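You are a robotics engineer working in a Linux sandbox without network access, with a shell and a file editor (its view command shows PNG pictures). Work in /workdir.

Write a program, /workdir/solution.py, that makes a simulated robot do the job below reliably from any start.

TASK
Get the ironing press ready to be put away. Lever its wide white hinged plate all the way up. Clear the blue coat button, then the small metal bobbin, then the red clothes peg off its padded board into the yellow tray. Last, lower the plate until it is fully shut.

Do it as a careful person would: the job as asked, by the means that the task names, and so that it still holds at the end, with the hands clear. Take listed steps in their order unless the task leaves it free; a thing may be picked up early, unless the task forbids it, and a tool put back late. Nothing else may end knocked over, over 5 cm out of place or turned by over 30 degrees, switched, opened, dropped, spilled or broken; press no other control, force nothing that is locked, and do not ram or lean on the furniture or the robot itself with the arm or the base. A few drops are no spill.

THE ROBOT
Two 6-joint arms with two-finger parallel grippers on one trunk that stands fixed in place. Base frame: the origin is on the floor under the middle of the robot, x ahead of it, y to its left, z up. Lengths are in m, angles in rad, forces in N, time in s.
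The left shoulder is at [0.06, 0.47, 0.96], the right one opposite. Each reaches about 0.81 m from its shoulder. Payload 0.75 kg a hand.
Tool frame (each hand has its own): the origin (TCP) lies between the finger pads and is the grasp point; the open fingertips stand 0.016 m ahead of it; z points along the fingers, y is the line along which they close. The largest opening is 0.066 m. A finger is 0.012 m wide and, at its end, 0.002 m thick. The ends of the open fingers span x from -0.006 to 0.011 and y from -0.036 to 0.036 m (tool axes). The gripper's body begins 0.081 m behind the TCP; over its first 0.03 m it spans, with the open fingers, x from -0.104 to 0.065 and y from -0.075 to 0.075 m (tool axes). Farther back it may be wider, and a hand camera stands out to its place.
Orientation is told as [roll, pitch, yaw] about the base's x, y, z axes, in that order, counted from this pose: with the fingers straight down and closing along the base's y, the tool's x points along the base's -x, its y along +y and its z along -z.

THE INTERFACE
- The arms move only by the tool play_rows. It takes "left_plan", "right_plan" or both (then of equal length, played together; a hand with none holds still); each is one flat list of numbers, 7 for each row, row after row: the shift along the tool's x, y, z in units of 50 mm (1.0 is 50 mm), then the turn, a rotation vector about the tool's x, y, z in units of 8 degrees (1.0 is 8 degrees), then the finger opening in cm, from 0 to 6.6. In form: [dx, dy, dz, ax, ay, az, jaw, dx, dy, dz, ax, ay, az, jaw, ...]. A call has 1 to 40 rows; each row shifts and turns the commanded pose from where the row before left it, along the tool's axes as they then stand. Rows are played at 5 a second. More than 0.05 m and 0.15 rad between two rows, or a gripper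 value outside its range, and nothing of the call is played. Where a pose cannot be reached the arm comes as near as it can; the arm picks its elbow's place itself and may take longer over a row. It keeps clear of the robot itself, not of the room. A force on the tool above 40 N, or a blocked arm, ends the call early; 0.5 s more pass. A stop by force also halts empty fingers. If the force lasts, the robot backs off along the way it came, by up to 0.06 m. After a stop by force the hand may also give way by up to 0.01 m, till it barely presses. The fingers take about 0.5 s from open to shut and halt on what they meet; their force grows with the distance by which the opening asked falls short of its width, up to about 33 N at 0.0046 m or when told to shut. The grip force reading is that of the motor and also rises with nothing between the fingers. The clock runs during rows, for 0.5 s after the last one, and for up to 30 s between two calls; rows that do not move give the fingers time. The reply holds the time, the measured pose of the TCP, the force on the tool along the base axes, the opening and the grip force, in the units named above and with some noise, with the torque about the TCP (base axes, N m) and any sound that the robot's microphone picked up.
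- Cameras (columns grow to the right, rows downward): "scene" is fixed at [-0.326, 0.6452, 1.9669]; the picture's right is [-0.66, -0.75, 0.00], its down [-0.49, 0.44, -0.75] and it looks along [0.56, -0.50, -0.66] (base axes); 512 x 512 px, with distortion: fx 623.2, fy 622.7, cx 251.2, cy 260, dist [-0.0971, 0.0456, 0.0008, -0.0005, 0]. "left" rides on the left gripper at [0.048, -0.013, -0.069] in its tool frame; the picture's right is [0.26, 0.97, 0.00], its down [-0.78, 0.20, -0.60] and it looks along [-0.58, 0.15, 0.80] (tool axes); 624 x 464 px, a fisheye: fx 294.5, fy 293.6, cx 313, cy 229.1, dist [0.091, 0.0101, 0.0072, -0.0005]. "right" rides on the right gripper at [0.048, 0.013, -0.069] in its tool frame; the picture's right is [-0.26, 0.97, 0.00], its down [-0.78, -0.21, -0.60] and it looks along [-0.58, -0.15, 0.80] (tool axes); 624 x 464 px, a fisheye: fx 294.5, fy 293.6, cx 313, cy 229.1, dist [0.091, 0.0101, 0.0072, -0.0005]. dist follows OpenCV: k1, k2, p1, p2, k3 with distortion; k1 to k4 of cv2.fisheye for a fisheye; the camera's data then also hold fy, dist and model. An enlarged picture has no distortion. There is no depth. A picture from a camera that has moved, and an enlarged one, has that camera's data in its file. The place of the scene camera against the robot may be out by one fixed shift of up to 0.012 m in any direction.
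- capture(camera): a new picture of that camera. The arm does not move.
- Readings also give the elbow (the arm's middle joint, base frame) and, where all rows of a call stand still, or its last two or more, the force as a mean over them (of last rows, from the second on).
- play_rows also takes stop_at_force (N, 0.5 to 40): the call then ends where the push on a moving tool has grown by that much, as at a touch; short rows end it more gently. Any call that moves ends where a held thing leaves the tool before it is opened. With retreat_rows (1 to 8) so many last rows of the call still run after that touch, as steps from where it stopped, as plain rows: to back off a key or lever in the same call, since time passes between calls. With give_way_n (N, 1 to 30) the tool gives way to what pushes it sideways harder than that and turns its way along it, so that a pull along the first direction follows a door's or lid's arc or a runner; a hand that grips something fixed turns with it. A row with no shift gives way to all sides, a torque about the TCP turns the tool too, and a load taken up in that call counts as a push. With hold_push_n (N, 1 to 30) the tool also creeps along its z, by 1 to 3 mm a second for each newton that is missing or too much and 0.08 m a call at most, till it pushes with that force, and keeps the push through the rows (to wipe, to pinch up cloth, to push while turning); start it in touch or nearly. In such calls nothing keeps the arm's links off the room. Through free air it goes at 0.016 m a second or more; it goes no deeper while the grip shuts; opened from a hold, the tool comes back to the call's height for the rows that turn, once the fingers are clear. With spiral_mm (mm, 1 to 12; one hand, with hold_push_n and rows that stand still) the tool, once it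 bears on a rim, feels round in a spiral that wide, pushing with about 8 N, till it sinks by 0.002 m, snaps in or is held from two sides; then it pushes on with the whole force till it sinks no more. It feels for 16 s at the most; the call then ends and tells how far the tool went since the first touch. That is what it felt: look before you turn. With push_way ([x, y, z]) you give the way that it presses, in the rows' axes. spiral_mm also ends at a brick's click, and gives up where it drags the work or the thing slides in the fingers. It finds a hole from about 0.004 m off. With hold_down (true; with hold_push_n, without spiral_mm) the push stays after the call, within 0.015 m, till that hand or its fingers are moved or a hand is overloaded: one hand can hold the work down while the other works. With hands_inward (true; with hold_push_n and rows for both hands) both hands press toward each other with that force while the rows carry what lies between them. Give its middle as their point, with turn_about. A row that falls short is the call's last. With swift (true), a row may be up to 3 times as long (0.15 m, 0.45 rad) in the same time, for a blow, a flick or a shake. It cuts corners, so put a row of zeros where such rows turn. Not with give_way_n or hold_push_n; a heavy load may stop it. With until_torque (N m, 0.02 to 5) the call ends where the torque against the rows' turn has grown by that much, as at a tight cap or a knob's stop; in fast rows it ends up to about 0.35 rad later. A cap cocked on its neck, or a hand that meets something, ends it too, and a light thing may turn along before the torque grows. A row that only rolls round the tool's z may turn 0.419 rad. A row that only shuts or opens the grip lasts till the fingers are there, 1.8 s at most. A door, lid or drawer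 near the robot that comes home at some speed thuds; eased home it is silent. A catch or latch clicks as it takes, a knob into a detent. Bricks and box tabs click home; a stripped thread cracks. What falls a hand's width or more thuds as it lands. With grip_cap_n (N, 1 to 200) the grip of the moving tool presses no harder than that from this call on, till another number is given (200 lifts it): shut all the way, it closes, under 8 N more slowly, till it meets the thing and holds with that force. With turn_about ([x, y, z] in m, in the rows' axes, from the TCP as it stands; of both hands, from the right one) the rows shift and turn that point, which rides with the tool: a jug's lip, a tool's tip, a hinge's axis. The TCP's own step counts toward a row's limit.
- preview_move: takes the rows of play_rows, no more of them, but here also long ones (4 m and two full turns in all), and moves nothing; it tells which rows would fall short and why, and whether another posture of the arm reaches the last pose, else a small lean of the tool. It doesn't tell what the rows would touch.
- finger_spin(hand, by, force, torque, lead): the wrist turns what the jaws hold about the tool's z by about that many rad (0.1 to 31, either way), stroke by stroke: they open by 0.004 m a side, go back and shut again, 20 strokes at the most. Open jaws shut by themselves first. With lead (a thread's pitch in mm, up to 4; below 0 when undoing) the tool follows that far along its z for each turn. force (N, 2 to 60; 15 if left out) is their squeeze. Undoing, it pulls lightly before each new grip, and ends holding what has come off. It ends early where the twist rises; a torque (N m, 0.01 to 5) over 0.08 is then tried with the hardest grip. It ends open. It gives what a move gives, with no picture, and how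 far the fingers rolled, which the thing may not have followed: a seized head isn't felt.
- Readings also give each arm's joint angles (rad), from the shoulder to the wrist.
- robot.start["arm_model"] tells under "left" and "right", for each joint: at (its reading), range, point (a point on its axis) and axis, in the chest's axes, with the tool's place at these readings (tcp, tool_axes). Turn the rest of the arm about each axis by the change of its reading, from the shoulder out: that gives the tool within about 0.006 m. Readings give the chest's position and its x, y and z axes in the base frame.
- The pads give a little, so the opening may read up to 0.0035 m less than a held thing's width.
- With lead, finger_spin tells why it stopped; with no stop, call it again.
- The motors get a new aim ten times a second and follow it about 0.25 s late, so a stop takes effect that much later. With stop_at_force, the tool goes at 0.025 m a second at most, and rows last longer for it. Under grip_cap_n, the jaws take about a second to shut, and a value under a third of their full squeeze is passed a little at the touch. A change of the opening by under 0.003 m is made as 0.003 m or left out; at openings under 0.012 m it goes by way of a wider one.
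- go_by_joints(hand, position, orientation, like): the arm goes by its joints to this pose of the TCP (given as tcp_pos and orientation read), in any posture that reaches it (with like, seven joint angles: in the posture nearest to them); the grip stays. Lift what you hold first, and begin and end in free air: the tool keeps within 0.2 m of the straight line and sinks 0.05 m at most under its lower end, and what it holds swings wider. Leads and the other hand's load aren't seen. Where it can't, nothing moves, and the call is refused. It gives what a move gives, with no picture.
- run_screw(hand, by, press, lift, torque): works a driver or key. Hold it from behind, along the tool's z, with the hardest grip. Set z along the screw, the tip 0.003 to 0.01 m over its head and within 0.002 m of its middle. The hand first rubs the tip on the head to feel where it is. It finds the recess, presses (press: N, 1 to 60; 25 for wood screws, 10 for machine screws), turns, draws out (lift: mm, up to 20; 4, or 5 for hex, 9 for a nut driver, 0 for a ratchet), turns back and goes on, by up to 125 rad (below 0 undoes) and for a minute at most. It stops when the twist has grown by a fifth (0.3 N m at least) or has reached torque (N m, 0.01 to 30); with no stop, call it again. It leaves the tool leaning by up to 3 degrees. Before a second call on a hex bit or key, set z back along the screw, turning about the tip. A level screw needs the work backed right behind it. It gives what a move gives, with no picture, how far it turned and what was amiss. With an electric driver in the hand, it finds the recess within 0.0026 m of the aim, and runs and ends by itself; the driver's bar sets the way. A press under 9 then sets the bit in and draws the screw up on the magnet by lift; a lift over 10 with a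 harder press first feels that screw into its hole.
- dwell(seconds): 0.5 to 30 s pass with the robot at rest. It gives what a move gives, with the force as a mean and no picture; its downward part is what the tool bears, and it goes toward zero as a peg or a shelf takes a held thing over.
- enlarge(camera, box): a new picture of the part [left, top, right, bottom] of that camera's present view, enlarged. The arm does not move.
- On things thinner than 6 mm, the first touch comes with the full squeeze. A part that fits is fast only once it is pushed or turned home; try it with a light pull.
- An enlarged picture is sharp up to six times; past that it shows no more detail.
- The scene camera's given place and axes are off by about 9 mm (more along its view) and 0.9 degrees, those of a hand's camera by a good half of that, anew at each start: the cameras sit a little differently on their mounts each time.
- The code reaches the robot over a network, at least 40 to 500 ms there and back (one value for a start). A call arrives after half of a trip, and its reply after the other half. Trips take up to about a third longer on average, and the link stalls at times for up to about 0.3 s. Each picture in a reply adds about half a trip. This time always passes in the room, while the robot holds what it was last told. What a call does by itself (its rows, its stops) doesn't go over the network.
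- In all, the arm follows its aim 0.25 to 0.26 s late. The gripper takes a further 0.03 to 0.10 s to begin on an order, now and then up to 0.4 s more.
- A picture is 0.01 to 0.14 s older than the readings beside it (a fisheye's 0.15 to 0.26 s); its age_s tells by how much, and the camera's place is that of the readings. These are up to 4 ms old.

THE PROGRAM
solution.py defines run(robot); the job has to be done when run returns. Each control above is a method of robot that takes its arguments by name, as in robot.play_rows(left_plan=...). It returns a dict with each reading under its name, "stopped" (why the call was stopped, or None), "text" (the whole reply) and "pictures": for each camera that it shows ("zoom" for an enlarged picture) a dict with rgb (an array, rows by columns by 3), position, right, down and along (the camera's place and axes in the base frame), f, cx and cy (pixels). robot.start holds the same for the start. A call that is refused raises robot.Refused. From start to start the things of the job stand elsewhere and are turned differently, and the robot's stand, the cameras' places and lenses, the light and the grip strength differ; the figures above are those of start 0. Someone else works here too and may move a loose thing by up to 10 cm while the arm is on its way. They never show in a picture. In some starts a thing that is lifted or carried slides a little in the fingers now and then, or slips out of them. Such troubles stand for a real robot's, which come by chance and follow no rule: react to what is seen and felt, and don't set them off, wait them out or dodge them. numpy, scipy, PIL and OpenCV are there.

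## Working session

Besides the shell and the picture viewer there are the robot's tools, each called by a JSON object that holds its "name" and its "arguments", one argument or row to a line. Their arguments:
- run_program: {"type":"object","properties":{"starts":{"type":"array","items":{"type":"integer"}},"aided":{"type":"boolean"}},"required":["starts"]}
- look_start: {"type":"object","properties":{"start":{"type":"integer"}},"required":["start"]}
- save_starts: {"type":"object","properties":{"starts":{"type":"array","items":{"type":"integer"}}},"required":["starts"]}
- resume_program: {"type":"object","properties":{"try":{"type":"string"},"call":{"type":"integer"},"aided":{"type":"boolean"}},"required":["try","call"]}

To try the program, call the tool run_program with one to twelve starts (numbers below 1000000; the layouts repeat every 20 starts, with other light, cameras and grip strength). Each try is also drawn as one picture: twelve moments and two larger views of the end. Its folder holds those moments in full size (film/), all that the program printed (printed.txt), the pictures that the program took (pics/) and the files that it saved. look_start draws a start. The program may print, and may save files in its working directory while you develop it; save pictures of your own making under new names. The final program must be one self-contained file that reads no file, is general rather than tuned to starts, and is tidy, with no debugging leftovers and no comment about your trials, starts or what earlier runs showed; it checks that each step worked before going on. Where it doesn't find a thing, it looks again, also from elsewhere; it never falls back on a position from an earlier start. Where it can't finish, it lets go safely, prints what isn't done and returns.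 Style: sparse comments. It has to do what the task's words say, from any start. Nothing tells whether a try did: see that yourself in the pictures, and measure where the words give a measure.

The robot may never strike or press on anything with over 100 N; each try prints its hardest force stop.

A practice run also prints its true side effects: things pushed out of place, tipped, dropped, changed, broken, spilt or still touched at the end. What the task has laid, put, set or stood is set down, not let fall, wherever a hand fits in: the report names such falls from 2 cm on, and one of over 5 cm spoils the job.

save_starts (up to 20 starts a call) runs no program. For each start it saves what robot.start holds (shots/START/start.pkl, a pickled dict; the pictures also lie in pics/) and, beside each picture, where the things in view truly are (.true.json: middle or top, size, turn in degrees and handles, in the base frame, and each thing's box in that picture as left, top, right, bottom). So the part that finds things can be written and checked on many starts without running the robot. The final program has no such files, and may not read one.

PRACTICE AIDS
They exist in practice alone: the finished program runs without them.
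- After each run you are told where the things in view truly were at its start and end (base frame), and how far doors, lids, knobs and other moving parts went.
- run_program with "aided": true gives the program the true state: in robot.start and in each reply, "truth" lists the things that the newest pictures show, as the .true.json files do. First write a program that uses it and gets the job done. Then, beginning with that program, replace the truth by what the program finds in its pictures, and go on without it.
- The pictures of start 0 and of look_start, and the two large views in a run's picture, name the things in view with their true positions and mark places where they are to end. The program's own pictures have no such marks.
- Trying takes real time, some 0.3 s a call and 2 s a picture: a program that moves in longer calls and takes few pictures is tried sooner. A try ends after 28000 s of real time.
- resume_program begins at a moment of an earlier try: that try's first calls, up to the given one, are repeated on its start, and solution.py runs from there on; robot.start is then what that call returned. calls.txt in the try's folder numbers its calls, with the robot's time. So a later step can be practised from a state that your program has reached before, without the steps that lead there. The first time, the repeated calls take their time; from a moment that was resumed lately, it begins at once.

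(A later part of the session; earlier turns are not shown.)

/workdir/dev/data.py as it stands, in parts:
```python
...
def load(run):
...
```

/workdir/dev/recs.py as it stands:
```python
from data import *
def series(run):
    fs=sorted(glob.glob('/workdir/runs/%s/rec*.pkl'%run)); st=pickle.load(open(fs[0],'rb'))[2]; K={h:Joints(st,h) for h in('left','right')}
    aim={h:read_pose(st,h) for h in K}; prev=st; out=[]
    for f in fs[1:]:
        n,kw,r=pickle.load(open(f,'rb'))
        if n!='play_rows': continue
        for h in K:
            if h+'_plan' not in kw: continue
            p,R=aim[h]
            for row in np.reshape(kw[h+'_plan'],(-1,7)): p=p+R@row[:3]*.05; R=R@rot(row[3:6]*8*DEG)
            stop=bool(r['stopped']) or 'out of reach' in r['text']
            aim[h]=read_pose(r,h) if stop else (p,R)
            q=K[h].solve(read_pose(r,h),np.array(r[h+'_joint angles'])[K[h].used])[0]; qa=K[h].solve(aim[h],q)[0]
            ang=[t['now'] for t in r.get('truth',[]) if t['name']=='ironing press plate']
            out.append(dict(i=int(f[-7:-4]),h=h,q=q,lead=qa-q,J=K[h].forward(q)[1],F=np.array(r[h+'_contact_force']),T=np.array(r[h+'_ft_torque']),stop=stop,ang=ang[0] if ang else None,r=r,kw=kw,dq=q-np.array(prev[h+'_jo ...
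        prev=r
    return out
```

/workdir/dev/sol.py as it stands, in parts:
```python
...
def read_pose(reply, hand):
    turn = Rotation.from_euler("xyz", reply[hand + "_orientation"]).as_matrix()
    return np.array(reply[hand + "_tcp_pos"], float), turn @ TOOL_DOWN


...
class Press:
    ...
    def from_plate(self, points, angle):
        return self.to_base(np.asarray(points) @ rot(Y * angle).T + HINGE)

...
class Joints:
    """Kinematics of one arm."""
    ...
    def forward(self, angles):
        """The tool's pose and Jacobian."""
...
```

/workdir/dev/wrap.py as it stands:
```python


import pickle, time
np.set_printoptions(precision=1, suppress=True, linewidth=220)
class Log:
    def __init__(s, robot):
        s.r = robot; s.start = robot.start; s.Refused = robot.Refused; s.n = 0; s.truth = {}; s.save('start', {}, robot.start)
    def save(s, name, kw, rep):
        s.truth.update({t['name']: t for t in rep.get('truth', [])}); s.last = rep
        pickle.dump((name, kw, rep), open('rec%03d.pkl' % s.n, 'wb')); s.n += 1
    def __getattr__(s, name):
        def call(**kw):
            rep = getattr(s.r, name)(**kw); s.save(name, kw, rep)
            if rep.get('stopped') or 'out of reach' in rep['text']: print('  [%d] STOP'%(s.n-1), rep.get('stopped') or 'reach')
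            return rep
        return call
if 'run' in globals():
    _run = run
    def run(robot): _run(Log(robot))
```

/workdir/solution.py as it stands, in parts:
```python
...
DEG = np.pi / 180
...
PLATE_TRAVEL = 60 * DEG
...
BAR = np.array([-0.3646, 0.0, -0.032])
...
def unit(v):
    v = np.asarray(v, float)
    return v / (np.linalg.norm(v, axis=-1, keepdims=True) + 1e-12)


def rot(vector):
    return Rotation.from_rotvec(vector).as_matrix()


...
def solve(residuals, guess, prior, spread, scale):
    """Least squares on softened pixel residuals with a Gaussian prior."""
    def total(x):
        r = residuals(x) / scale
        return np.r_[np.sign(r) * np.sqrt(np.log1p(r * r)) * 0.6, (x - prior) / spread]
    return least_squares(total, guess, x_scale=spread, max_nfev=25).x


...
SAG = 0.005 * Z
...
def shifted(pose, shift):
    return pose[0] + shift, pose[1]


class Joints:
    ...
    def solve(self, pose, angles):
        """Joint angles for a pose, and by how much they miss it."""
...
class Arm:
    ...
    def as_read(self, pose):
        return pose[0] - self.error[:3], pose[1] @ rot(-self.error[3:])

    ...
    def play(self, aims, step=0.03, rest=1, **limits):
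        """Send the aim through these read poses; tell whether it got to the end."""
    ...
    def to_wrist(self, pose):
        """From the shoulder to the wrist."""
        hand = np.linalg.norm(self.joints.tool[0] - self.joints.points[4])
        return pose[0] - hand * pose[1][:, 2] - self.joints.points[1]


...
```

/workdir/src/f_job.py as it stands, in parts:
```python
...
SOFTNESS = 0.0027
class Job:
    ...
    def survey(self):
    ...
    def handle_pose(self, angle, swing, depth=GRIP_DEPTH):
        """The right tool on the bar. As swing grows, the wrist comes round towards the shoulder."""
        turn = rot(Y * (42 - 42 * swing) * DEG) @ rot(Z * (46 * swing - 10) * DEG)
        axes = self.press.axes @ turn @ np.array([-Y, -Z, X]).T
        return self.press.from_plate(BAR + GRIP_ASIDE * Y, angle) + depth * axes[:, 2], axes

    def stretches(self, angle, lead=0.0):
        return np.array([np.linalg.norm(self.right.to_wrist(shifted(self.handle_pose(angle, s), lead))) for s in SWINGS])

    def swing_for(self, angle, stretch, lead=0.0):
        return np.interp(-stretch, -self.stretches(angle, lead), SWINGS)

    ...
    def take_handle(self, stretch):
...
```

View /workdir/pics/v.png

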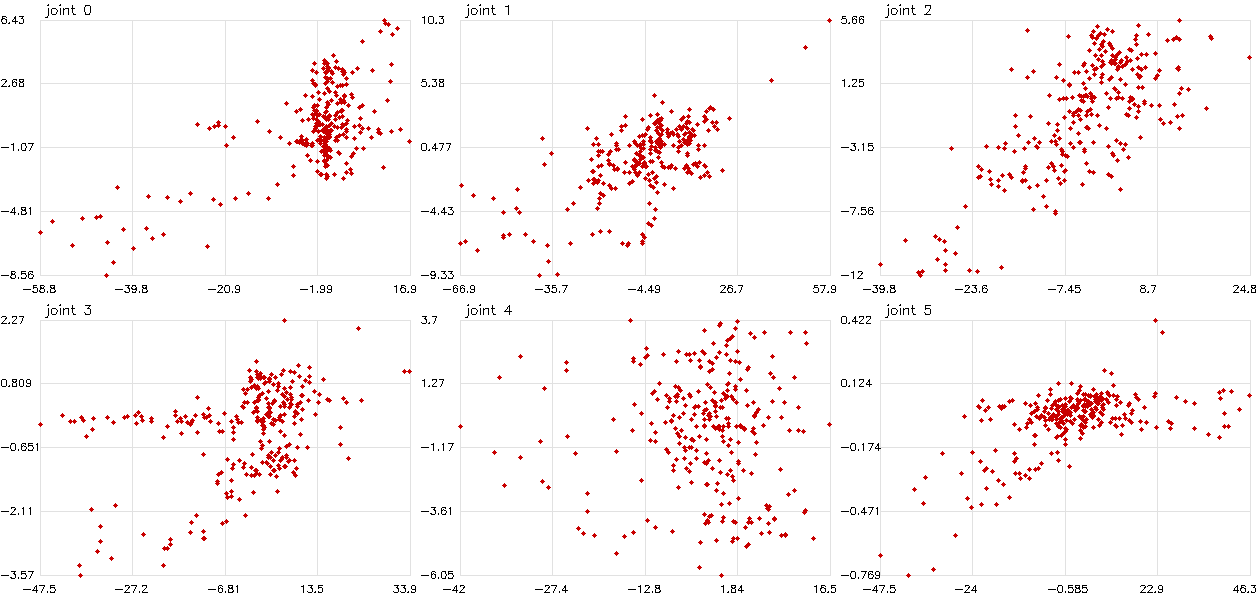

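```bash
cd /workdir; cp src/f_job.py dev/f_job_010.py; cat > dev/x1.py <<'E'


def run(robot):
    job = Job(robot)
    job.survey()
    job.take_handle(max(0.51, job.stretches(PLATE_TRAVEL + 2 * DEG)[-1] + 0.01))
    arm = job.right
    start, end = job.press.angle, PLATE_TRAVEL + 2 * DEG
    first = np.linalg.norm(arm.to_wrist(arm.pose))
    count = int((end - start) / (0.7 * DEG)) + 1
    swing = job.swing
    for row in range(1, 30):
        angle = start + (end - start) * max(row - 16, 0) / count
        ahead = job.press.axes @ rot(Y * angle) @ unit(np.cross(Y, BAR))
        along = unit(arm.to_wrist(job.handle_pose(angle, swing)))
        lead = np.clip(row / 12 - 0.3, 0, 1) * 18 * SOFTNESS * (ahead - (ahead @ along) * along) + SAG
        swing = job.swing_for(angle, first - 0.004 * min(row / 6, 1) - 0.006 * row / (count + 8), lead)
        q = arm.angles
        ok = arm.play([arm.as_read(shifted(job.handle_pose(angle, swing), lead))], rest=0)
        qa = arm.joints.solve(arm.aim, arm.angles)[0]
        print(row, 'sw %.2f' % swing, 'lead', np.round((qa - arm.angles) * 1000).astype(int), 'dq', np.round((arm.angles - q) * 1000).astype(int), 'dp', (arm.aim[0] - arm.read[0]) * 1000, 'F', arm.force, 'w', arm.width, robot.truth['ironing press plate']['now'], np.round(along, 2).tolist())
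        if not ok:
            break
E
cat > dev/bx.sh <<'E'
#!/bin/bash
cd /workdir; cat $(ls src/*.py | grep -v z_run) dev/$1.py dev/wrap.py > solution.py
E
bash dev/bx.sh x1; cat dev/build.sh
```

```text
#!/bin/bash
# usage: build.sh [dev]  -> solution.py
cd /workdir
cat src/*.py > dev/sol.py
if [ "$1" = "dev" ]; then cat dev/sol.py dev/wrap.py > solution.py; else cp dev/sol.py solution.py; fi
```

{"name": "run_program", "arguments": {
  "starts": [10],
  "aided": true
}}

```text
start 10: the program ran to its end; ended at 52 s after 36 calls; force stops 1, the hardest at 40 N; side effects: press plate is still touched; picture: runs/011_start10/film.png
truly, at the start (base frame, m): ironing press plate middle [0.59, 0.01, 0.998], turned to 25.0 degrees (shut 0.0, open 60.0); coat button middle [0.52, 0.03, 0.887], turned 90.0 degrees; battery tray middle [0.39, 0.21, 0.811], turned 90.0 degrees; empty bobbin middle [0.51, 0.11, 0.891], turned 90.0 degrees; clothes peg middle [0.495, 0.2, 0.89], turned 90.0 degrees; sewing machine stitch dial middle [0.548, 0.58, 1.0], turned to 0.0 degrees (shut 0.0, open 180.0); sewing machine handwheel middle [0.62, 0.518, 1.02], turned to 0.0 degrees (shut 0.0, open 360.0); red thread spool middle [0.64, 0.58, 1.106], turned 90.0 degrees; sewing machine run switch middle [0.547, 0.58, 0.905], turned to -0.0 degrees (shut 0.0, open 50.0); bobbin winder spindle middle [0.63, 0.7, 1.083], turned to 0.0 degrees (shut 0.0, open 360.0)
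truly, at the end (base frame, m): ironing press plate middle [0.589, 0.01, 0.991], turned to 22.9 degrees (shut 0.0, open 60.0); coat button middle [0.52, 0.03, 0.887], turned 90.0 degrees; battery tray middle [0.39, 0.21, 0.811], turned 90.0 degrees; empty bobbin middle [0.51, 0.11, 0.891], turned 90.0 degrees; clothes peg middle [0.495, 0.2, 0.89], turned 90.0 degrees; ironing press heating shoe middle [0.572, 0.01, 0.966], turned to 0.5 degrees (shut -2.0, open 2.0); ironing press middle [0.62, 0.01, 0.875], turned -90.0 degrees; right sewing drawer middle [0.506, 0.05, 0.684], slid to 0.0 (shut 0.0, open 0.32)
truly, parts that move: ironing press plate turns from 0 (shut) to 60 (open) degrees: 25 at the start, 22.9 to 25 on the way, 22.9 at the end; sewing machine stitch dial turns from 0 (shut) to 180 (open) degrees: 0 at the start, 0 to 0 on the way, 0 at the end; sewing machine handwheel turns from 0 (shut) to 360 (open) degrees: 0 at the start, 0 to 0 on the way, 0 at the end; sewing machine run switch turns from 0 (shut) to 50 (open) degrees: -0 at the start, -0 to -0 on the way, -0 at the end; bobbin winder spindle turns from 0 (shut) to 360 (open) degrees: 0 at the start, 0 to 0 on the way, 0 at the end; ironing press heating shoe turns from -2 (shut) to 2 (open) degrees: 0.7 at the start, 0.5 to 0.7 on the way, 0.5 at the end; right sewing drawer slides from 0 (shut) to 320 (open) mm: 0 at the start, 0 to 0 on the way, 0 at the end

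1 sw 0.03 lead [  1 -12   5  -4 -10   3] dq [ 1  1  1 -4  0  2] dp [-0.2  0.4  5.4] F [1.9 6.2 6.2] w 0.0146 23.5 [0.37, 0.83, 0.42]
2 sw 0.04 lead [  1 -16  11  -4 -17   5] dq [ 1  1 -1 -3  2  1] dp [-0.2  0.4  5.5] F [1.9 5.  5.5] w 0.0146 23.5 [0.37, 0.83, 0.42]
3 sw 0.04 lead [  0 -18  15  -4 -21   6] dq [ 0  0  2 -2 -1  2] dp [-0.2  0.4  5.6] F [-1.  -0.6  3.4] w 0.0146 23.5 [0.37, 0.83, 0.42]
4 sw 0.04 lead [ -3 -21   4   2 -17  -4] dq [ 3 -3 17 -7 -9 11] dp [ 1.1 -0.3  9.7] F [ 2.2 14.  10. ] w 0.0146 23.0 [0.37, 0.83, 0.42]
5 sw 0.05 lead [ -6 -27   5   1 -18  -8] dq [ 0 -2  4  0 -3  0] dp [ 1.8 -1.9 12.9] F [-2.4  4.1  1.1] w 0.0146 23.0 [0.37, 0.83, 0.42]
6 sw 0.05 lead [ -8 -35   8   0 -19 -11] dq [ 0 -1  3  0 -2  0] dp [ 2.5 -3.6 16. ] F [ 4.7 18.6  8.4] w 0.0146 23.0 [0.37, 0.83, 0.42]
7 sw 0.05 lead [-11 -40   6   1 -16 -17] dq [ 0 -1  2  0 -1  0] dp [ 3.1 -5.3 19. ] F [ 5.5 21.8  5.5] w 0.0146 22.9 [0.37, 0.83, 0.42]
8 sw 0.05 lead [-13 -45   6  -1 -14 -20] dq [-1 -1  1  2 -1 -2] dp [ 3.7 -6.9 21.9] F [ 2.8 15.8  0.6] w 0.0146 22.9 [0.37, 0.83, 0.42]
9 sw 0.06 lead [-14 -51   9  -4 -15 -21] dq [-1  1 -3  4  2 -6] dp [ 4.4 -8.7 24.9] F [ 4.8 22.5  1.1] w 0.0146 22.9 [0.37, 0.83, 0.42]
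10 sw 0.06 lead [-17 -55   6  -4 -10 -27] dq [ 0 -2  3  0 -4  1] dp [  5.1 -10.5  27.8] F [ 6.5 23.3 -1. ] w 0.0146 22.9 [0.37, 0.83, 0.42]
11 sw 0.06 lead [-18 -59   4  -7  -6 -31] dq [-1 -3  3  4 -4 -2] dp [  5.6 -12.2  30.7] F [ 9.9 31.   0.2] w 0.0146 22.9 [0.37, 0.83, 0.42]
12 sw 0.06 lead [-20 -59  -4  -9   3 -29] dq [-1 -6  9  3 -9 -8] dp [  6.4 -13.7  33.6] F [12.1 34.2 -1.1] w 0.0148 22.9 [0.37, 0.83, 0.42]
13 sw 0.06 lead [-22 -63  -7  -8   7 -33] dq [ 0 -2  3  0 -3 -1] dp [  7.  -15.3  36.5] F [ 7.8 27.6 -6.5] w 0.0148 22.9 [0.37, 0.83, 0.42]
14 sw 0.06 lead [-25 -69  -6  -9   6 -34] dq [ 0  0 -1  2  1 -5] dp [  7.7 -17.1  39.4] F [ 8.8 26.6 -9.9] w 0.015 22.9 [0.37, 0.83, 0.42]
15 sw 0.06 lead [-26 -73  -8 -12   9 -29] dq [ -1  -3   3   3  -3 -10] dp [  8.3 -18.5  42.4] F [  6.5  20.2 -14.1] w 0.015 22.9 [0.37, 0.83, 0.42]
16 sw 0.07 lead [-28 -76  -8 -13   9 -31] dq [ 0  0  0  1  0 -2] dp [  8.7 -19.6  44. ] F [ 10.   31.  -10.5] w 0.0152 22.9 [0.37, 0.83, 0.42]
  [36] STOP stopped in row 1 (right hand): the force on the tool passed its limit at 40 N (the readings are from after the stop); the commanded pose is now the measured one
17 sw 0.08 lead [0 0 0 0 0 0] dq [-1 -2  2  3 -5  1] dp [0. 0. 0.] F [-2.5 -4.2 -0.5] w 0.015 22.9 [0.37, 0.82, 0.43]
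```

```bash
cd /workdir/dev; cat > t21.py <<'E'
from recs import *
import sys
run,lo,hi=sys.argv[1],int(sys.argv[2]),int(sys.argv[3])
for e in series(run):
    if e['h']=='right' and lo<=e['i']<=hi:
        a=((e['ang'] or 25)-5)*DEG; t=np.array([np.sin(a),0,np.cos(a)]); n=np.array([np.cos(a),0,-np.sin(a)]); B=np.array([t,Y,n])
        A=np.linalg.inv(e['J'].T)[:3]
        print('%2d'%e['i'],e['ang'],'q',np.round(e['q'][[1,2,4]],2).tolist(),'lead',np.round(e['lead']*1000).astype(int),'dq',np.round(e['dq']*1000).astype(int),'dp',B@e['dp']*1000,'F',B@e['F'],'per Nm e',B@A[:,2],'s',B@A[:,1],'w%.1f'%(e['r']['right_width']*1000),'STOP' if e['stop'] else '')
E
python t21.py 008_start1 8 26; echo; python t21.py 008_start7 8 24; echo; python t21.py 008_start10 8 14
```

```text
 8 25.0 q [0.17, 1.52, 1.16] lead [  0 -16  -1  12  -4  -4] dq [ 8 -1 10  4 -9  7] dp [ 5.6  0.  -4.1] F [7.5 9.8 2.5] per Nm e [-3.3 -4.1 -0.9] s [0.1 3.  1.5] w52.0 
 9 25.0 q [0.17, 1.52, 1.17] lead [  0 -16 -13   4   2  -2] dq [  1  -1  -5   6   8 -11] dp [11.2  0.7 -4.5] F [-1.9 -2.   1.2] per Nm e [-3.3 -4.1 -0.9] s [0.1 3.  1.5] w52.0 
10 25.0 q [0.17, 1.51, 1.17] lead [ -2 -16 -10   7 -13   1] dq [  2   0  -4 -12   2   7] dp [10.3  2.4 -3.5] F [-7.5 -8.7 -1.3] per Nm e [-3.4 -4.1 -0.9] s [0.1 3.  1.5] w52.0 
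12 24.1 q [0.17, 1.51, 1.16] lead [  0 -17  -7  14  -5   1] dq [-2  0 -3 -7 -7  0] dp [ 8.   1.4 -5. ] F [0.9 1.6 2.7] per Nm e [-3.4 -4.1 -0.9] s [0.1 3.  1.5] w13.8 
13 24.0 q [0.16, 1.53, 1.14] lead [-10 -36  -9 -11 -29 -18] dq [  2 -10  24 -17 -25   6] dp [23.5 -0.5 -2.7] F [ 1.3  8.7 -3.5] per Nm e [-3.3 -4.1 -0.9] s [0.1 3.  1.5] w13.8 
14 24.8 q [0.16, 1.53, 1.09] lead [-19 -56 -18 -34 -42 -22] dq [  1  -6   4 -14 -43  -7] dp [41.2 -3.2 -3.5] F [-9.7  3.7 -6.3] per Nm e [-3.3 -4.1 -0.9] s [0.1 3.  1.5] w13.8 
15 28.1 q [0.13, 1.54, 1.02] lead [-22 -52 -22 -35 -37 -24] dq [-11 -29   3 -31 -70 -15] dp [42.  -5.9 -6. ] F [-14.7   0.   -7.9] per Nm e [-3.5 -4.  -0.6] s [0.3 3.  1.5] w13.7 
16 31.8 q [0.1, 1.54, 0.95] lead [-23 -48 -23 -34 -32 -18] dq [-21 -29   2 -27 -76 -30] dp [40.  -8.  -8.7] F [-14.6  -0.7  -7. ] per Nm e [-3.6 -3.9 -0.4] s [0.5 3.  1.5] w13.8 
17 35.2 q [0.08, 1.53, 0.87] lead [-28 -47 -25 -20 -35 -25] dq [-24 -20   0 -32 -77 -27] dp [ 39.2  -9.7 -11.7] F [-19.1  -5.9  -7.5] per Nm e [-3.7 -3.8 -0.2] s [0.7 2.9 1.5] w13.8 
18 38.6 q [0.06, 1.53, 0.77] lead [-30 -45 -26 -19 -28 -21] dq [-35 -20   0  -8 -95 -47] dp [ 38.1 -12.6 -14.3] F [-22.6  -4.8  -4.8] per Nm e [-3.9 -3.6 -0. ] s [0.9 2.9 1.5] w13.7 
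19 42.1 q [0.05, 1.53, 0.67] lead [-33 -42 -29  -7 -22 -22] dq [ -43  -12   -5   -3 -104  -57] dp [ 36.2 -14.9 -16.6] F [-24.1  -5.8  -2.6] per Nm e [-4.  -3.5  0.2] s [1.1 2.8 1.5] w13.5 
20 45.5 q [0.05, 1.51, 0.56] lead [-37 -37 -30  -2 -22 -20] dq [ -48   -5  -13   28 -106  -82] dp [ 34.3 -16.7 -17.2] F [-27.5  -8.3  -1.7] per Nm e [-4.2 -3.4  0.3] s [1.3 2.7 1.5] w13.4 
21 48.8 q [0.05, 1.49, 0.45] lead [-43 -29 -33   5 -23 -22] dq [ -52    2  -17   66 -109 -114] dp [ 33.5 -18.6 -16.2] F [-30.  -11.2  -0.3] per Nm e [-4.3 -3.3  0.4] s [1.5 2.6 1.5] w13.4 
22 52.2 q [0.07, 1.46, 0.34] lead [-47 -22 -32  -1 -23  -8] dq [ -60   11  -29  163 -108 -211] dp [ 32.1 -21.1 -14.2] F [-32.5 -10.3  -1.2] per Nm e [-4.5 -3.2  0.6] s [1.8 2.5 1.5] w13.7 
23 55.7 q [0.1, 1.4, 0.3] lead [-50 -19 -28  20 -21 -22] dq [ -52   31  -67  220  -44 -250] dp [ 29.4 -23.2 -13.2] F [-34.6 -11.7   1.9] per Nm e [-4.8 -3.2  0.8] s [2.1 2.5 1.4] w13.5 
24 59.2 q [0.15, 1.29, 0.34] lead [-52 -17 -24   6 -17  -7] dq [ -39   47 -105  183   37 -185] dp [ 27.6 -26.  -11. ] F [-37.9 -10.6   2.8] per Nm e [-5.3 -3.3  1.1] s [2.5 2.5 1.2] w13.4 
25 60.0 q [0.17, 1.25, 0.35] lead [0 0 0 0 0 0] dq [-14  20 -38  68  16 -73] dp [0. 0. 0.] F [15.2  7.5 -3.8] per Nm e [-5.5 -3.4  1.2] s [2.6 2.5 1.1] w12.9 STOP
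26 60.0 q [0.17, 1.26, 0.35] lead [ 0  1 -3  2  4 -2] dq [ 0 -2  4 -2 -5  2] dp [0.1 0.1 0.1] F [13.9  7.1 -2.9] per Nm e [-5.5 -3.4  1.2] s [2.6 2.5 1.1] w12.7 

 8 24.5 q [0.37, 1.2, 1.32] lead [ 5  3  2 13  4  1] dq [ 3  2  2 -4  5  5] dp [-4.9  1.8 -2.6] F [ 2.2 -5.6 -0.1] per Nm e [-4.  -5.4 -1.4] s [0.6 3.5 1.6] w52.4 
 9 24.4 q [0.37, 1.2, 1.33] lead [  3 -15 -10   8   2  -3] dq [  2   1  -3   5   3 -10] dp [ 8.8  1.2 -5.8] F [-2.6 -2.7 -0.1] per Nm e [-4.1 -5.4 -1.4] s [0.6 3.5 1.6] w52.0 
11 23.7 q [0.37, 1.19, 1.33] lead [  3 -16  -4   6  -3   0] dq [ 0  0 -6  3  5 -3] dp [ 7.9  0.9 -5.1] F [ -5.7 -15.3  -3.5] per Nm e [-4.1 -5.4 -1.4] s [0.6 3.5 1.6] w42.5 
12 23.7 q [0.37, 1.21, 1.3] lead [-12 -39   4 -16 -36  -8] dq [  8  -3  20 -28 -34   8] dp [23.3 -3.  -0.7] F [ 2.1  8.8 -4.3] per Nm e [-3.9 -5.4 -1.4] s [0.5 3.5 1.6] w41.6 
13 24.4 q [0.37, 1.21, 1.24] lead [-25 -62  -4 -36 -32  -8] dq [  7   0   4 -17 -60 -15] dp [ 42.4 -11.2  -1. ] F [-5.4 15.3 -3.5] per Nm e [-3.9 -5.4 -1.3] s [0.5 3.5 1.6] w40.0 
14 27.0 q [0.36, 1.21, 1.18] lead [-33 -65 -15 -39 -29 -12] dq [  1  -5 -12 -30 -60 -17] dp [ 50.3 -15.5  -2.3] F [-17.5   2.3  -7.2] per Nm e [-4.1 -5.4 -1.1] s [0.6 3.5 1.5] w36.2 
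15 31.0 q [0.34, 1.21, 1.1] lead [-40 -67 -11 -39 -25 -15] dq [ -9 -21   0 -30 -76 -19] dp [ 50.4 -20.8  -5.1] F [-18.1   3.9  -6.5] per Nm e [-4.2 -5.3 -0.8] s [0.8 3.5 1.5] w25.9 
16 35.5 q [0.32, 1.2, 1.02] lead [-44 -67 -10 -31 -25 -28] dq [-18 -17  -3 -32 -79 -13] dp [ 49.3 -23.5  -9.2] F [-5.3 14.8 -5.4] per Nm e [-4.4 -5.2 -0.4] s [1.  3.4 1.4] w11.7 
17 39.4 q [0.31, 1.18, 0.95] lead [-37 -52 -19 -32 -24 -34] dq [-29  -8 -24 -14 -76 -32] dp [ 44.5 -20.2 -12.8] F [-18.7   0.9  -3.8] per Nm e [-4.7 -5.1 -0.2] s [1.3 3.4 1.4] w11.2 
18 43.1 q [0.31, 1.17, 0.86] lead [-42 -52 -13 -20 -29 -40] dq [-31  -5 -16 -14 -85 -41] dp [ 41.3 -22.3 -14.6] F [-23.5  -4.   -4.4] per Nm e [-4.9 -5.1  0.1] s [1.5 3.4 1.3] w11.2 
19 46.3 q [0.3, 1.17, 0.75] lead [-45 -50 -18 -12 -17 -48] dq [ -38   -6   -4    1 -110  -48] dp [ 40.3 -26.  -16.8] F [-19.9   1.5  -2.3] per Nm e [-5.  -4.9  0.3] s [1.7 3.3 1.3] w11.0 
20 49.9 q [0.3, 1.15, 0.65] lead [-46 -40 -23 -19 -15 -37] dq [ -44    2  -21   37 -101  -84] dp [ 38.1 -26.8 -16.2] F [-33.7 -10.8   0.9] per Nm e [-5.3 -4.9  0.5] s [2.  3.3 1.3] w11.2 
21 52.6 q [0.3, 1.14, 0.53] lead [-56 -34 -33 -13  -8 -36] dq [ -46    0   -4   57 -116 -104] dp [ 40.4 -31.6 -15.6] F [-34.8 -11.    2.2] per Nm e [-5.4 -4.7  0.6] s [2.1 3.2 1.3] w11.0 
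22 56.4 q [0.33, 1.07, 0.49] lead [-59 -37 -19  -4 -11 -32] dq [ -48   35  -79  114  -44 -152] dp [ 35.6 -34.1 -15.4] F [-37.  -12.6   3.4] per Nm e [-6.  -4.9  0.9] s [2.6 3.2 1.1] w10.6 
23 59.0 q [0.37, 0.98, 0.5] lead [0 0 0 0 0 0] dq [ -29   40  -85  111    6 -118] dp [0. 0. 0.] F [21.1 17.6 -2.7] per Nm e [-6.7 -5.2  1.2] s [3.  3.4 1. ] w10.3 STOP
24 59.0 q [0.37, 0.98, 0.5] lead [ 0  0  1 -3 -3  3] dq [ 0  1 -2  4  1 -2] dp [ 0.1  0.  -0. ] F [10.9  9.6 -0. ] per Nm e [-6.8 -5.3  1.2] s [3.  3.4 1. ] w10.3 

 8 25.0 q [0.44, 1.11, 1.29] lead [ -4 -18   4  10  -8   5] dq [12  1  4  2 -2  6] dp [ 7.3 -1.4 -3. ] F [1.8 2.7 1.6] per Nm e [-4.4 -5.9 -1.7] s [0.8 3.7 1.8] w52.1 
 9 25.0 q [0.44, 1.1, 1.29] lead [ -7 -18 -12  10   2  -5] dq [-9 -1 -1  2  5 -6] dp [12.8 -2.  -3.3] F [-7.2 -5.3 -1.1] per Nm e [-4.4 -5.8 -1.8] s [0.8 3.6 1.8] w52.1 
10 25.0 q [0.44, 1.09, 1.3] lead [ -3 -19  -1   8 -18   7] dq [  6   0 -12   1   4   3] dp [10.1  1.2 -3.4] F [ -8.3 -12.4  -4. ] per Nm e [-4.5 -5.9 -1.8] s [0.8 3.7 1.8] w52.1 
12 23.9 q [0.44, 1.09, 1.28] lead [  0 -18  -1  17  -3  -5] dq [ -2  -1  -1  -9 -13  10] dp [ 7.   0.4 -5.6] F [-0.1 -2.3  2.2] per Nm e [-4.4 -5.9 -1.9] s [0.8 3.7 1.8] w13.7 
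13 23.7 q [0.43, 1.12, 1.25] lead [ -8 -37  -2 -11 -26 -22] dq [  2 -12  27 -12 -29   1] dp [23.7 -2.5 -3.3] F [ 6.2 13.7 -1. ] per Nm e [-4.3 -5.7 -1.8] s [0.7 3.6 1.8] w13.9 
14 23.9 q [0.43, 1.12, 1.25] lead [0 0 0 0 0 0] dq [ 1  0 -4  1  2  0] dp [0. 0. 0.] F [ 8.7 10.3  1. ] per Nm e [-4.3 -5.8 -1.8] s [0.7 3.6 1.8] w13.9 STOP
```

```bash
cd /workdir/dev; cat > t22.py <<'E'
from recs import *
np.set_printoptions(precision=2,suppress=True,linewidth=220)
def last_dirs(e):
    # direction of the joints over the last moving row
    rows=np.reshape(e['kw'][e['h']+'_plan'],(-1,7))[:,:6]; rows=rows[abs(rows).max(1)>1e-6]
    if not len(rows): return None
    R=read_pose(e['r'],e['h'])[1]; tw=np.r_[R@rows[-1,:3]*.05,R@rows[-1,3:]*8*DEG]
    return np.linalg.solve(e['J'],tw)
for run in ('003_start0','008_start1','008_start7','009_start7','009_start10','009_start3','010_start10','010_start7'):
  S=series(run)
  for h in ('left','right'):
    A=[];b=[];Ls=[];Ss=[]
    for e in S:
        if e['h']!=h or e['stop'] or e['r'][h+'_width']<0.03: continue
        d=last_dirs(e)
        if d is None or (abs(e['dq'][:3])<0.02).any() or (np.sign(d)!=np.sign(e['dq']))[:3].any() or (abs(d[:3])<0.003).any(): continue
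        s=np.sign(d); C=np.linalg.inv(e['J'].T)[:3]
        A.append(-(C*s)[:,:3]); b.append(e['F']); Ls.append(e['lead']); Ss.append(s)
    if len(A)<3: continue
    A=np.vstack(A); b=np.concatenate(b); x=np.linalg.lstsq(A,b,rcond=None)[0]
    print(run,h,len(b)//3,'tau',x,'rms',np.std(b-A@x).round(2),'of',np.std(b).round(1))
E
python t22.py
```

```text
003_start0 left 3 tau [0.49 2.67 2.26] rms 1.53 of 7.0
003_start0 right 4 tau [0.35 2.23 1.49] rms 0.82 of 7.2
008_start1 left 3 tau [0.69 3.06 1.39] rms 2.64 of 10.6
008_start7 right 3 tau [0.34 2.16 2.03] rms 1.03 of 10.7
009_start7 right 4 tau [0.42 1.79 2.03] rms 0.98 of 8.4
009_start10 right 5 tau [0.11 2.31 1.73] rms 1.86 of 9.0
009_start3 right 5 tau [0.19 2.47 2.24] rms 1.56 of 9.8
010_start10 right 14 tau [0.18 1.81 1.82] rms 2.08 of 9.9
010_start7 right 14 tau [0.38 2.09 1.84] rms 1.14 of 9.8
```

```bash
cd /workdir/dev; cat > t23.py <<'E'
from recs import *
np.set_printoptions(precision=2,suppress=True,linewidth=220)
tau=np.array([.35,2.2,1.9,0,0,0])
for run,lo,hi in (('008_start1',13,24),('008_start7',12,22),('011_start10',25,35),('009_start7',12,12)):
  for e in series(run):
    if e['h']=='right' and lo<=e['i']<=hi:
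        a=(e['ang']-5)*DEG; t=np.array([np.sin(a),0,np.cos(a)]); n=np.array([np.cos(a),0,-np.sin(a)]); B=np.array([t,Y,n])
        C=np.linalg.inv(e['J'].T)[:3]; s=np.clip(e['dq']/0.004,-1,1)
        real=e['F']+C@(tau*s)
        tq=-e['J'].T@np.r_[real,0,0,0]
        print(run[:11],e['ang'],'s',s[:3],'real',np.round(B@real),'tq',tq,'lead',np.round(e['lead']*1000).astype(int),'T',e['T'])
E
python t23.py
```

```text
008_start1 24.0 s [ 0.56 -1.    1.  ] real [-5. -5. -9.] tq [-2.16 -0.03 -2.49 -1.32 -1.48  0.  ] lead [-10 -36  -9 -11 -29 -18] T [-0.29  0.39 -0.47]
008_start1 24.8 s [ 0.21 -1.    1.  ] real [-16. -11. -11.] tq [-2.96 -3.76 -7.29 -2.89 -3.03  0.  ] lead [-19 -56 -18 -34 -42 -22] T [-0.04  0.29 -0.6 ]
008_start1 28.1 s [-1.   -1.    0.83] real [-20. -13. -11.] tq [-3.   -4.49 -8.92 -3.2  -3.7   0.  ] lead [-22 -52 -22 -35 -37 -24] T [-0.04  0.31 -0.63]
008_start1 31.8 s [-1.   -1.    0.43] real [-18. -11. -10.] tq [-3.13 -3.36 -7.38 -2.64 -2.99  0.  ] lead [-23 -48 -23 -34 -32 -18] T [-0.07  0.39 -0.64]
008_start1 35.2 s [-1.   -1.    0.09] real [-21. -13. -10.] tq [-3.02 -3.04 -8.14 -2.61 -3.43  0.  ] lead [-28 -47 -25 -20 -35 -25] T [-0.04  0.35 -0.6 ]
008_start1 38.6 s [-1.   -1.    0.01] real [-24. -12.  -7.] tq [-3.64 -4.6  -9.25 -2.7  -3.29  0.  ] lead [-30 -45 -26 -19 -28 -21] T [-0.11  0.14 -0.61]
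008_start1 42.1 s [-1. -1. -1.] real [-18.  -6.  -5.] tq [-4.05 -3.31 -6.4  -1.86 -1.8   0.  ] lead [-33 -42 -29  -7 -22 -22] T [-0.22  0.   -0.51]
008_start1 45.5 s [-1. -1. -1.] real [-22.  -8.  -5.] tq [-4.   -3.46 -7.59 -1.72 -2.34  0.  ] lead [-37 -37 -30  -2 -22 -20] T [-0.26  0.12 -0.52]
008_start1 48.8 s [-1.    0.44 -1.  ] real [-20.  -3.   1.] tq [-4.08 -5.71 -7.71 -1.38 -1.98  0.  ] lead [-43 -29 -33   5 -23 -22] T [-0.27  0.07 -0.52]
008_start1 52.2 s [-1.  1. -1.] real [-20.   1.   1.] tq [-5.62 -5.91 -7.3  -1.08 -1.85  0.  ] lead [-47 -22 -32  -1 -23  -8] T [-0.34  0.25 -0.45]
008_start1 55.7 s [-1.  1. -1.] real [-20.  -1.   4.] tq [-4.94 -6.45 -8.   -0.77 -2.86  0.  ] lead [-50 -19 -28  20 -21 -22] T [ 0.27 -0.33  0.07]
008_start1 59.2 s [-1.  1. -1.] real [-22.   0.   4.] tq [-6.44 -6.18 -7.79 -0.85 -3.24  0.  ] lead [-52 -17 -24   6 -17  -7] T [ 0.21 -0.36  0.  ]
008_start7 23.7 s [ 1.   -0.79  1.  ] real [ -6.  -7. -10.] tq [-2.6  -0.25 -2.78 -1.5  -2.09  0.  ] lead [-12 -39   4 -16 -36  -8] T [-0.08 -0.31 -0.27]
008_start7 24.4 s [1.   0.1  0.94] real [-13.   7.  -6.] tq [-6.49 -5.34 -3.26 -2.9   0.36  0.  ] lead [-25 -62  -4 -36 -32  -8] T [ 0.04 -0.05 -0.34]
008_start7 27.0 s [ 0.2 -1.  -1. ] real [-11.   5.  -9.] tq [-6.95 -3.77 -2.8  -2.69  0.09  0.  ] lead [-33 -65 -15 -39 -29 -12] T [ 0.09 -0.11 -0.38]
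008_start7 31.0 s [-1.  -1.  -0.1] real [-19.  -3.  -9.] tq [-6.16 -5.74 -6.33 -3.28 -1.87  0.  ] lead [-40 -67 -11 -39 -25 -15] T [ 0.16  0.06 -0.43]
008_start7 35.5 s [-1.   -1.   -0.87] real [ 0. 15. -7.] tq [-8.25  0.34  2.69 -1.15  3.04 -0.  ] lead [-44 -67 -10 -31 -25 -28] T [ 0.2   0.04 -0.71]
008_start7 39.4 s [-1. -1. -1.] real [-12.   3.  -6.] tq [-6.34 -3.29 -3.14 -2.09 -0.18  0.  ] lead [-37 -52 -19 -32 -24 -34] T [ 0.43  0.15 -0.67]
008_start7 43.1 s [-1. -1. -1.] real [-17.  -2.  -7.] tq [-6.4  -3.37 -4.69 -2.24 -1.21  0.  ] lead [-42 -52 -13 -20 -29 -40] T [ 0.46  0.21 -0.69]
008_start7 46.3 s [-1.  -1.  -0.9] real [-15.   2.  -5.] tq [-7.03 -3.33 -3.68 -1.88 -0.23  0.  ] lead [-45 -50 -18 -12 -17 -48] T [ 0.43  0.1  -0.71]
008_start7 49.9 s [-1.    0.44 -1.  ] real [-21.   1.   2.] tq [-6.78 -8.3  -7.79 -2.32 -1.53  0.  ] lead [-46 -40 -23 -19 -15 -37] T [ 0.31 -0.27 -0.9 ]
008_start7 52.6 s [-1.    0.12 -0.97] real [-24.  -2.   2.] tq [-6.57 -7.96 -8.51 -1.94 -2.16  0.  ] lead [-56 -34 -33 -13  -8 -36] T [ 0.31 -0.34 -0.87]
008_start7 56.4 s [-1.  1. -1.] real [-19.   3.   4.] tq [-7.07 -8.48 -7.51 -1.65 -1.75  0.  ] lead [-59 -37 -19  -4 -11 -32] T [ 0.58 -0.66 -0.41]
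011_start10 23.0 s [ 0.15 -0.44  0.9 ] real [ 2.  5. -3.] tq [-2.4   1.31  1.53 -0.01  0.84 -0.  ] lead [ -8 -35   8   0 -19 -11] T [-0.13  0.31 -0.66]
011_start10 22.9 s [ 0.11 -0.68  0.88] real [-0.  6. -2.] tq [-2.92 -0.23  0.83 -0.47  1.08  0.  ] lead [-11 -40   6   1 -16 -17] T [-0.18  0.09 -0.65]
011_start10 22.9 s [-0.03 -0.5   0.67] real [-4.  4. -2.] tq [-2.5  -1.96 -0.74 -1.    0.54  0.  ] lead [-13 -45   6  -1 -14 -20] T [-0.03 -0.08 -0.59]
011_start10 22.9 s [-0.22  0.12 -0.51] real [ 6. 29.  6.] tq [-6.92 -0.74  5.64  0.05  6.13 -0.  ] lead [-14 -51   9  -4 -15 -21] T [-0.16  0.   -0.59]
011_start10 22.9 s [ 0.26 -0.38  0.28] real [-1. 17.  4.] tq [-4.58 -3.01  1.53 -0.85  3.38  0.  ] lead [-17 -55   6  -4 -10 -27] T [ 0.02 -0.16 -0.59]
011_start10 22.9 s [-0.05 -0.5   0.67] real [-2. 19.  5.] tq [-4.9  -3.81  1.52 -0.99  3.83  0.  ] lead [-18 -59   4  -7  -6 -31] T [-0.03 -0.07 -0.65]
011_start10 22.9 s [ 0.21 -1.    1.  ] real [-6. 15.  5.] tq [-4.   -5.   -0.19 -1.39  2.82  0.  ] lead [-20 -59  -4  -9   3 -29] T [-0.03  0.37 -0.7 ]
011_start10 22.9 s [ 0.13 -0.53  0.67] real [-9. 16.  5.] tq [-4.63 -6.92 -1.32 -2.03  2.88  0.  ] lead [-22 -63  -7  -8   7 -33] T [ 0.05 -0.1  -0.56]
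011_start10 22.9 s [ 0.06 -0.01 -0.57] real [-3. 33. 13.] tq [-6.7  -6.81  2.83 -1.21  6.78 -0.  ] lead [-25 -69  -6  -9   6 -34] T [ 0.22 -0.21 -0.4 ]
011_start10 22.9 s [-0.18 -0.66  0.16] real [-13.  13.   8.] tq [-3.21 -9.12 -3.14 -2.39  2.31  0.  ] lead [-26 -73  -8 -12   9 -29] T [ 0.19 -0.22 -0.33]
011_start10 22.9 s [-0.02 -0.24  0.1 ] real [-8. 28. 12.] tq [-6.24 -8.62  0.45 -1.98  5.53  0.  ] lead [-28 -76  -8 -13   9 -31] T [ 0.01 -0.15 -0.54]
009_start7 42.9 s [-1. -1.  1.] real [-17.   7.  -0.] tq [-7.54 -7.64 -6.14 -1.66  0.73  0.  ] lead [-45 -61  -6  -8 -13 -39] T [ 0.36 -0.3  -0.74]
```

```bash
cd /workdir/dev; cat > t24.py <<'E'
from recs import *
np.set_printoptions(precision=2,suppress=True,linewidth=220)
st=pickle.load(open('/workdir/runs/011_start10/rec000.pkl','rb'))[2]; K=Joints(st,'right')
print(K.range.T, K.points)
tau=np.array([.4,2.5,2.3,0,0,0])
def pose(press,th,al,ps,aside=-.07):
    axes=rot(Y*al*DEG)@rot(Z*ps*DEG)@np.array([-Y,-Z,X]).T
    return press.from_plate(BAR+aside*Y,th*DEG)+.004*axes[:,2],axes
if __name__=='__main__':
  for hx,y0 in ((.76,.01),(.71,-.09)):
    press=Press([hx-.18,y0,.885],0); print(hx,y0)
    for th,al,ps in ((25,42,-10),(25,30,0),(25,30,15),(25,15,30),(42,35,0),(42,20,15),(42,10,30),(42,0,36),(60,10,30),(60,0,36),(60,-10,30),(60,-10,20)):
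        q,m=K.solve(pose(press,th,al,ps),np.array([1.1,.4,1.1,-.8,1.3,-.5]))
        C=np.linalg.inv(K.forward(q)[1].T)[:3]; a=(th-5)*DEG; t=np.array([np.sin(a),0,np.cos(a)])
        out=[[np.linalg.norm(-P*t-C@(tau*[-1,s1,s2,0,0,0])) for s1,s2 in((-1,1),(1,1),(-1,-1),(1,-1))] for P in (0,15,25)]
        print(th,al,ps,q,'%.3f'%m,'flexup,flexdown,extup,extdown',*np.round(out).astype(int))
E
python t24.py
```

```text
[[-3.05 -1.82  0.03 -3.05 -1.83 -3.05]
 [ 3.05  1.22  3.11  3.05  2.2   3.05]] [[ 0.06 -0.47  0.91]
 [ 0.06 -0.47  0.96]
 [ 0.02 -0.47  1.26]
 [ 0.21 -0.47  1.33]
 [ 0.3  -0.47  1.36]
 [ 0.3  -0.47  1.25]]
0.76 0.01
25 42 -10 [ 1.12  0.48  1.06 -0.84  1.43 -0.31] 0.000 flexup,flexdown,extup,extdown [28 10 10 28] [26  9 24 37] [29 18 34 45]
25 30 0 [ 1.14  0.33  1.41 -1.07  1.12 -0.06] 0.000 flexup,flexdown,extup,extdown [21  8  8 21] [22  9 23 30] [27 18 33 38]
25 30 15 [ 1.08  0.2   1.62 -1.1   0.77 -0.03] 0.000 flexup,flexdown,extup,extdown [19  8  8 19] [20  9 23 28] [26 18 33 36]
25 15 30 [ 1.02  0.13  1.9  -1.94  0.51  0.67] 0.000 flexup,flexdown,extup,extdown [17  8  8 17] [20  9 23 25] [27 18 33 33]
42 35 0 [ 1.03  0.48  0.81 -0.81  1.32 -0.56] 0.000 flexup,flexdown,extup,extdown [39 12 12 39] [31  9 26 50] [30 17 36 58]
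42 20 15 [ 1.    0.23  1.35 -1.1   0.78 -0.25] 0.000 flexup,flexdown,extup,extdown [22  8  8 22] [18 10 23 33] [22 19 33 42]
42 10 30 [ 0.91  0.13  1.61 -1.58  0.38  0.16] 0.000 flexup,flexdown,extup,extdown [19  8  8 19] [17 10 22 30] [22 19 32 39]
42 0 36 [ 0.87  0.13  1.71 -2.39  0.36  0.86] 0.000 flexup,flexdown,extup,extdown [18  8  8 18] [17 10 22 29] [22 19 32 38]
60 10 30 [ 0.77  0.33  1.05 -0.63  0.41 -0.86] 0.000 flexup,flexdown,extup,extdown [28 10 10 28] [20 10 24 41] [19 19 33 51]
60 0 36 [ 0.73  0.3   1.21 -0.98  0.12 -0.59] 0.000 flexup,flexdown,extup,extdown [25  9  9 25] [16 11 23 38] [17 20 33 47]
60 -10 30 [ 0.77  0.31  1.28 -2.2   0.29  0.53] 0.000 flexup,flexdown,extup,extdown [23  8  8 23] [16 11 22 36] [18 20 32 45]
60 -10 20 [ 0.84  0.36  1.22 -1.92  0.51  0.25] 0.000 flexup,flexdown,extup,extdown [24  9  9 24] [18 11 23 37] [20 20 32 46]
0.71 -0.09
25 42 -10 [ 1.13  0.09  1.65 -0.87  1.31 -0.17] 0.000 flexup,flexdown,extup,extdown [18  8  8 18] [19  9 23 28] [25 18 33 37]
25 30 0 [ 1.16 -0.02  1.89 -1.13  1.07  0.07] 0.000 flexup,flexdown,extup,extdown [17  8  8 17] [19  9 23 26] [26 18 33 34]
25 30 15 [ 1.07 -0.16  2.05 -1.17  0.72  0.07] 0.000 flexup,flexdown,extup,extdown [16  8  8 16] [18  9 23 26] [25 18 33 34]
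25 15 30 [ 0.98 -0.22  2.3  -2.08  0.5   0.81] 0.000 flexup,flexdown,extup,extdown [16  9  9 16] [20  8 24 24] [27 18 34 32]
42 35 0 [ 1.    0.03  1.46 -0.85  1.17 -0.42] 0.000 flexup,flexdown,extup,extdown [20  8  8 20] [16 10 22 32] [20 20 32 42]
42 20 15 [ 0.96 -0.14  1.81 -1.17  0.71 -0.15] 0.000 flexup,flexdown,extup,extdown [17  8  8 17] [15 11 22 29] [21 20 32 38]
42 10 30 [ 0.84 -0.22  2.01 -1.77  0.31  0.34] 0.000 flexup,flexdown,extup,extdown [16  8  8 16] [15 11 22 28] [21 20 32 38]
42 0 36 [ 0.78 -0.21  2.11 -2.71  0.36  1.16] 0.000 flexup,flexdown,extup,extdown [16  9  9 16] [15 11 22 28] [21 20 32 37]
60 10 30 [ 0.66 -0.04  1.56 -0.56  0.25 -0.91] 0.000 flexup,flexdown,extup,extdown [19  8  8 19] [11 13 21 33] [15 22 31 43]
60 0 36 [ 0.61 -0.06  1.67 -0.47 -0.05 -1.11] 0.000 flexup,flexdown,extup,extdown [18  8  8 18] [11 13 21 32] [15 22 31 42]
60 -10 30 [ 0.66 -0.04  1.75 -2.71  0.32  1.05] 0.000 flexup,flexdown,extup,extdown [18  8  8 18] [12 13 21 31] [16 22 31 41]
60 -10 20 [ 0.75 -0.    1.72 -2.22  0.5   0.58] 0.000 flexup,flexdown,extup,extdown [18  8  8 18] [13 13 21 31] [18 22 31 40]
```

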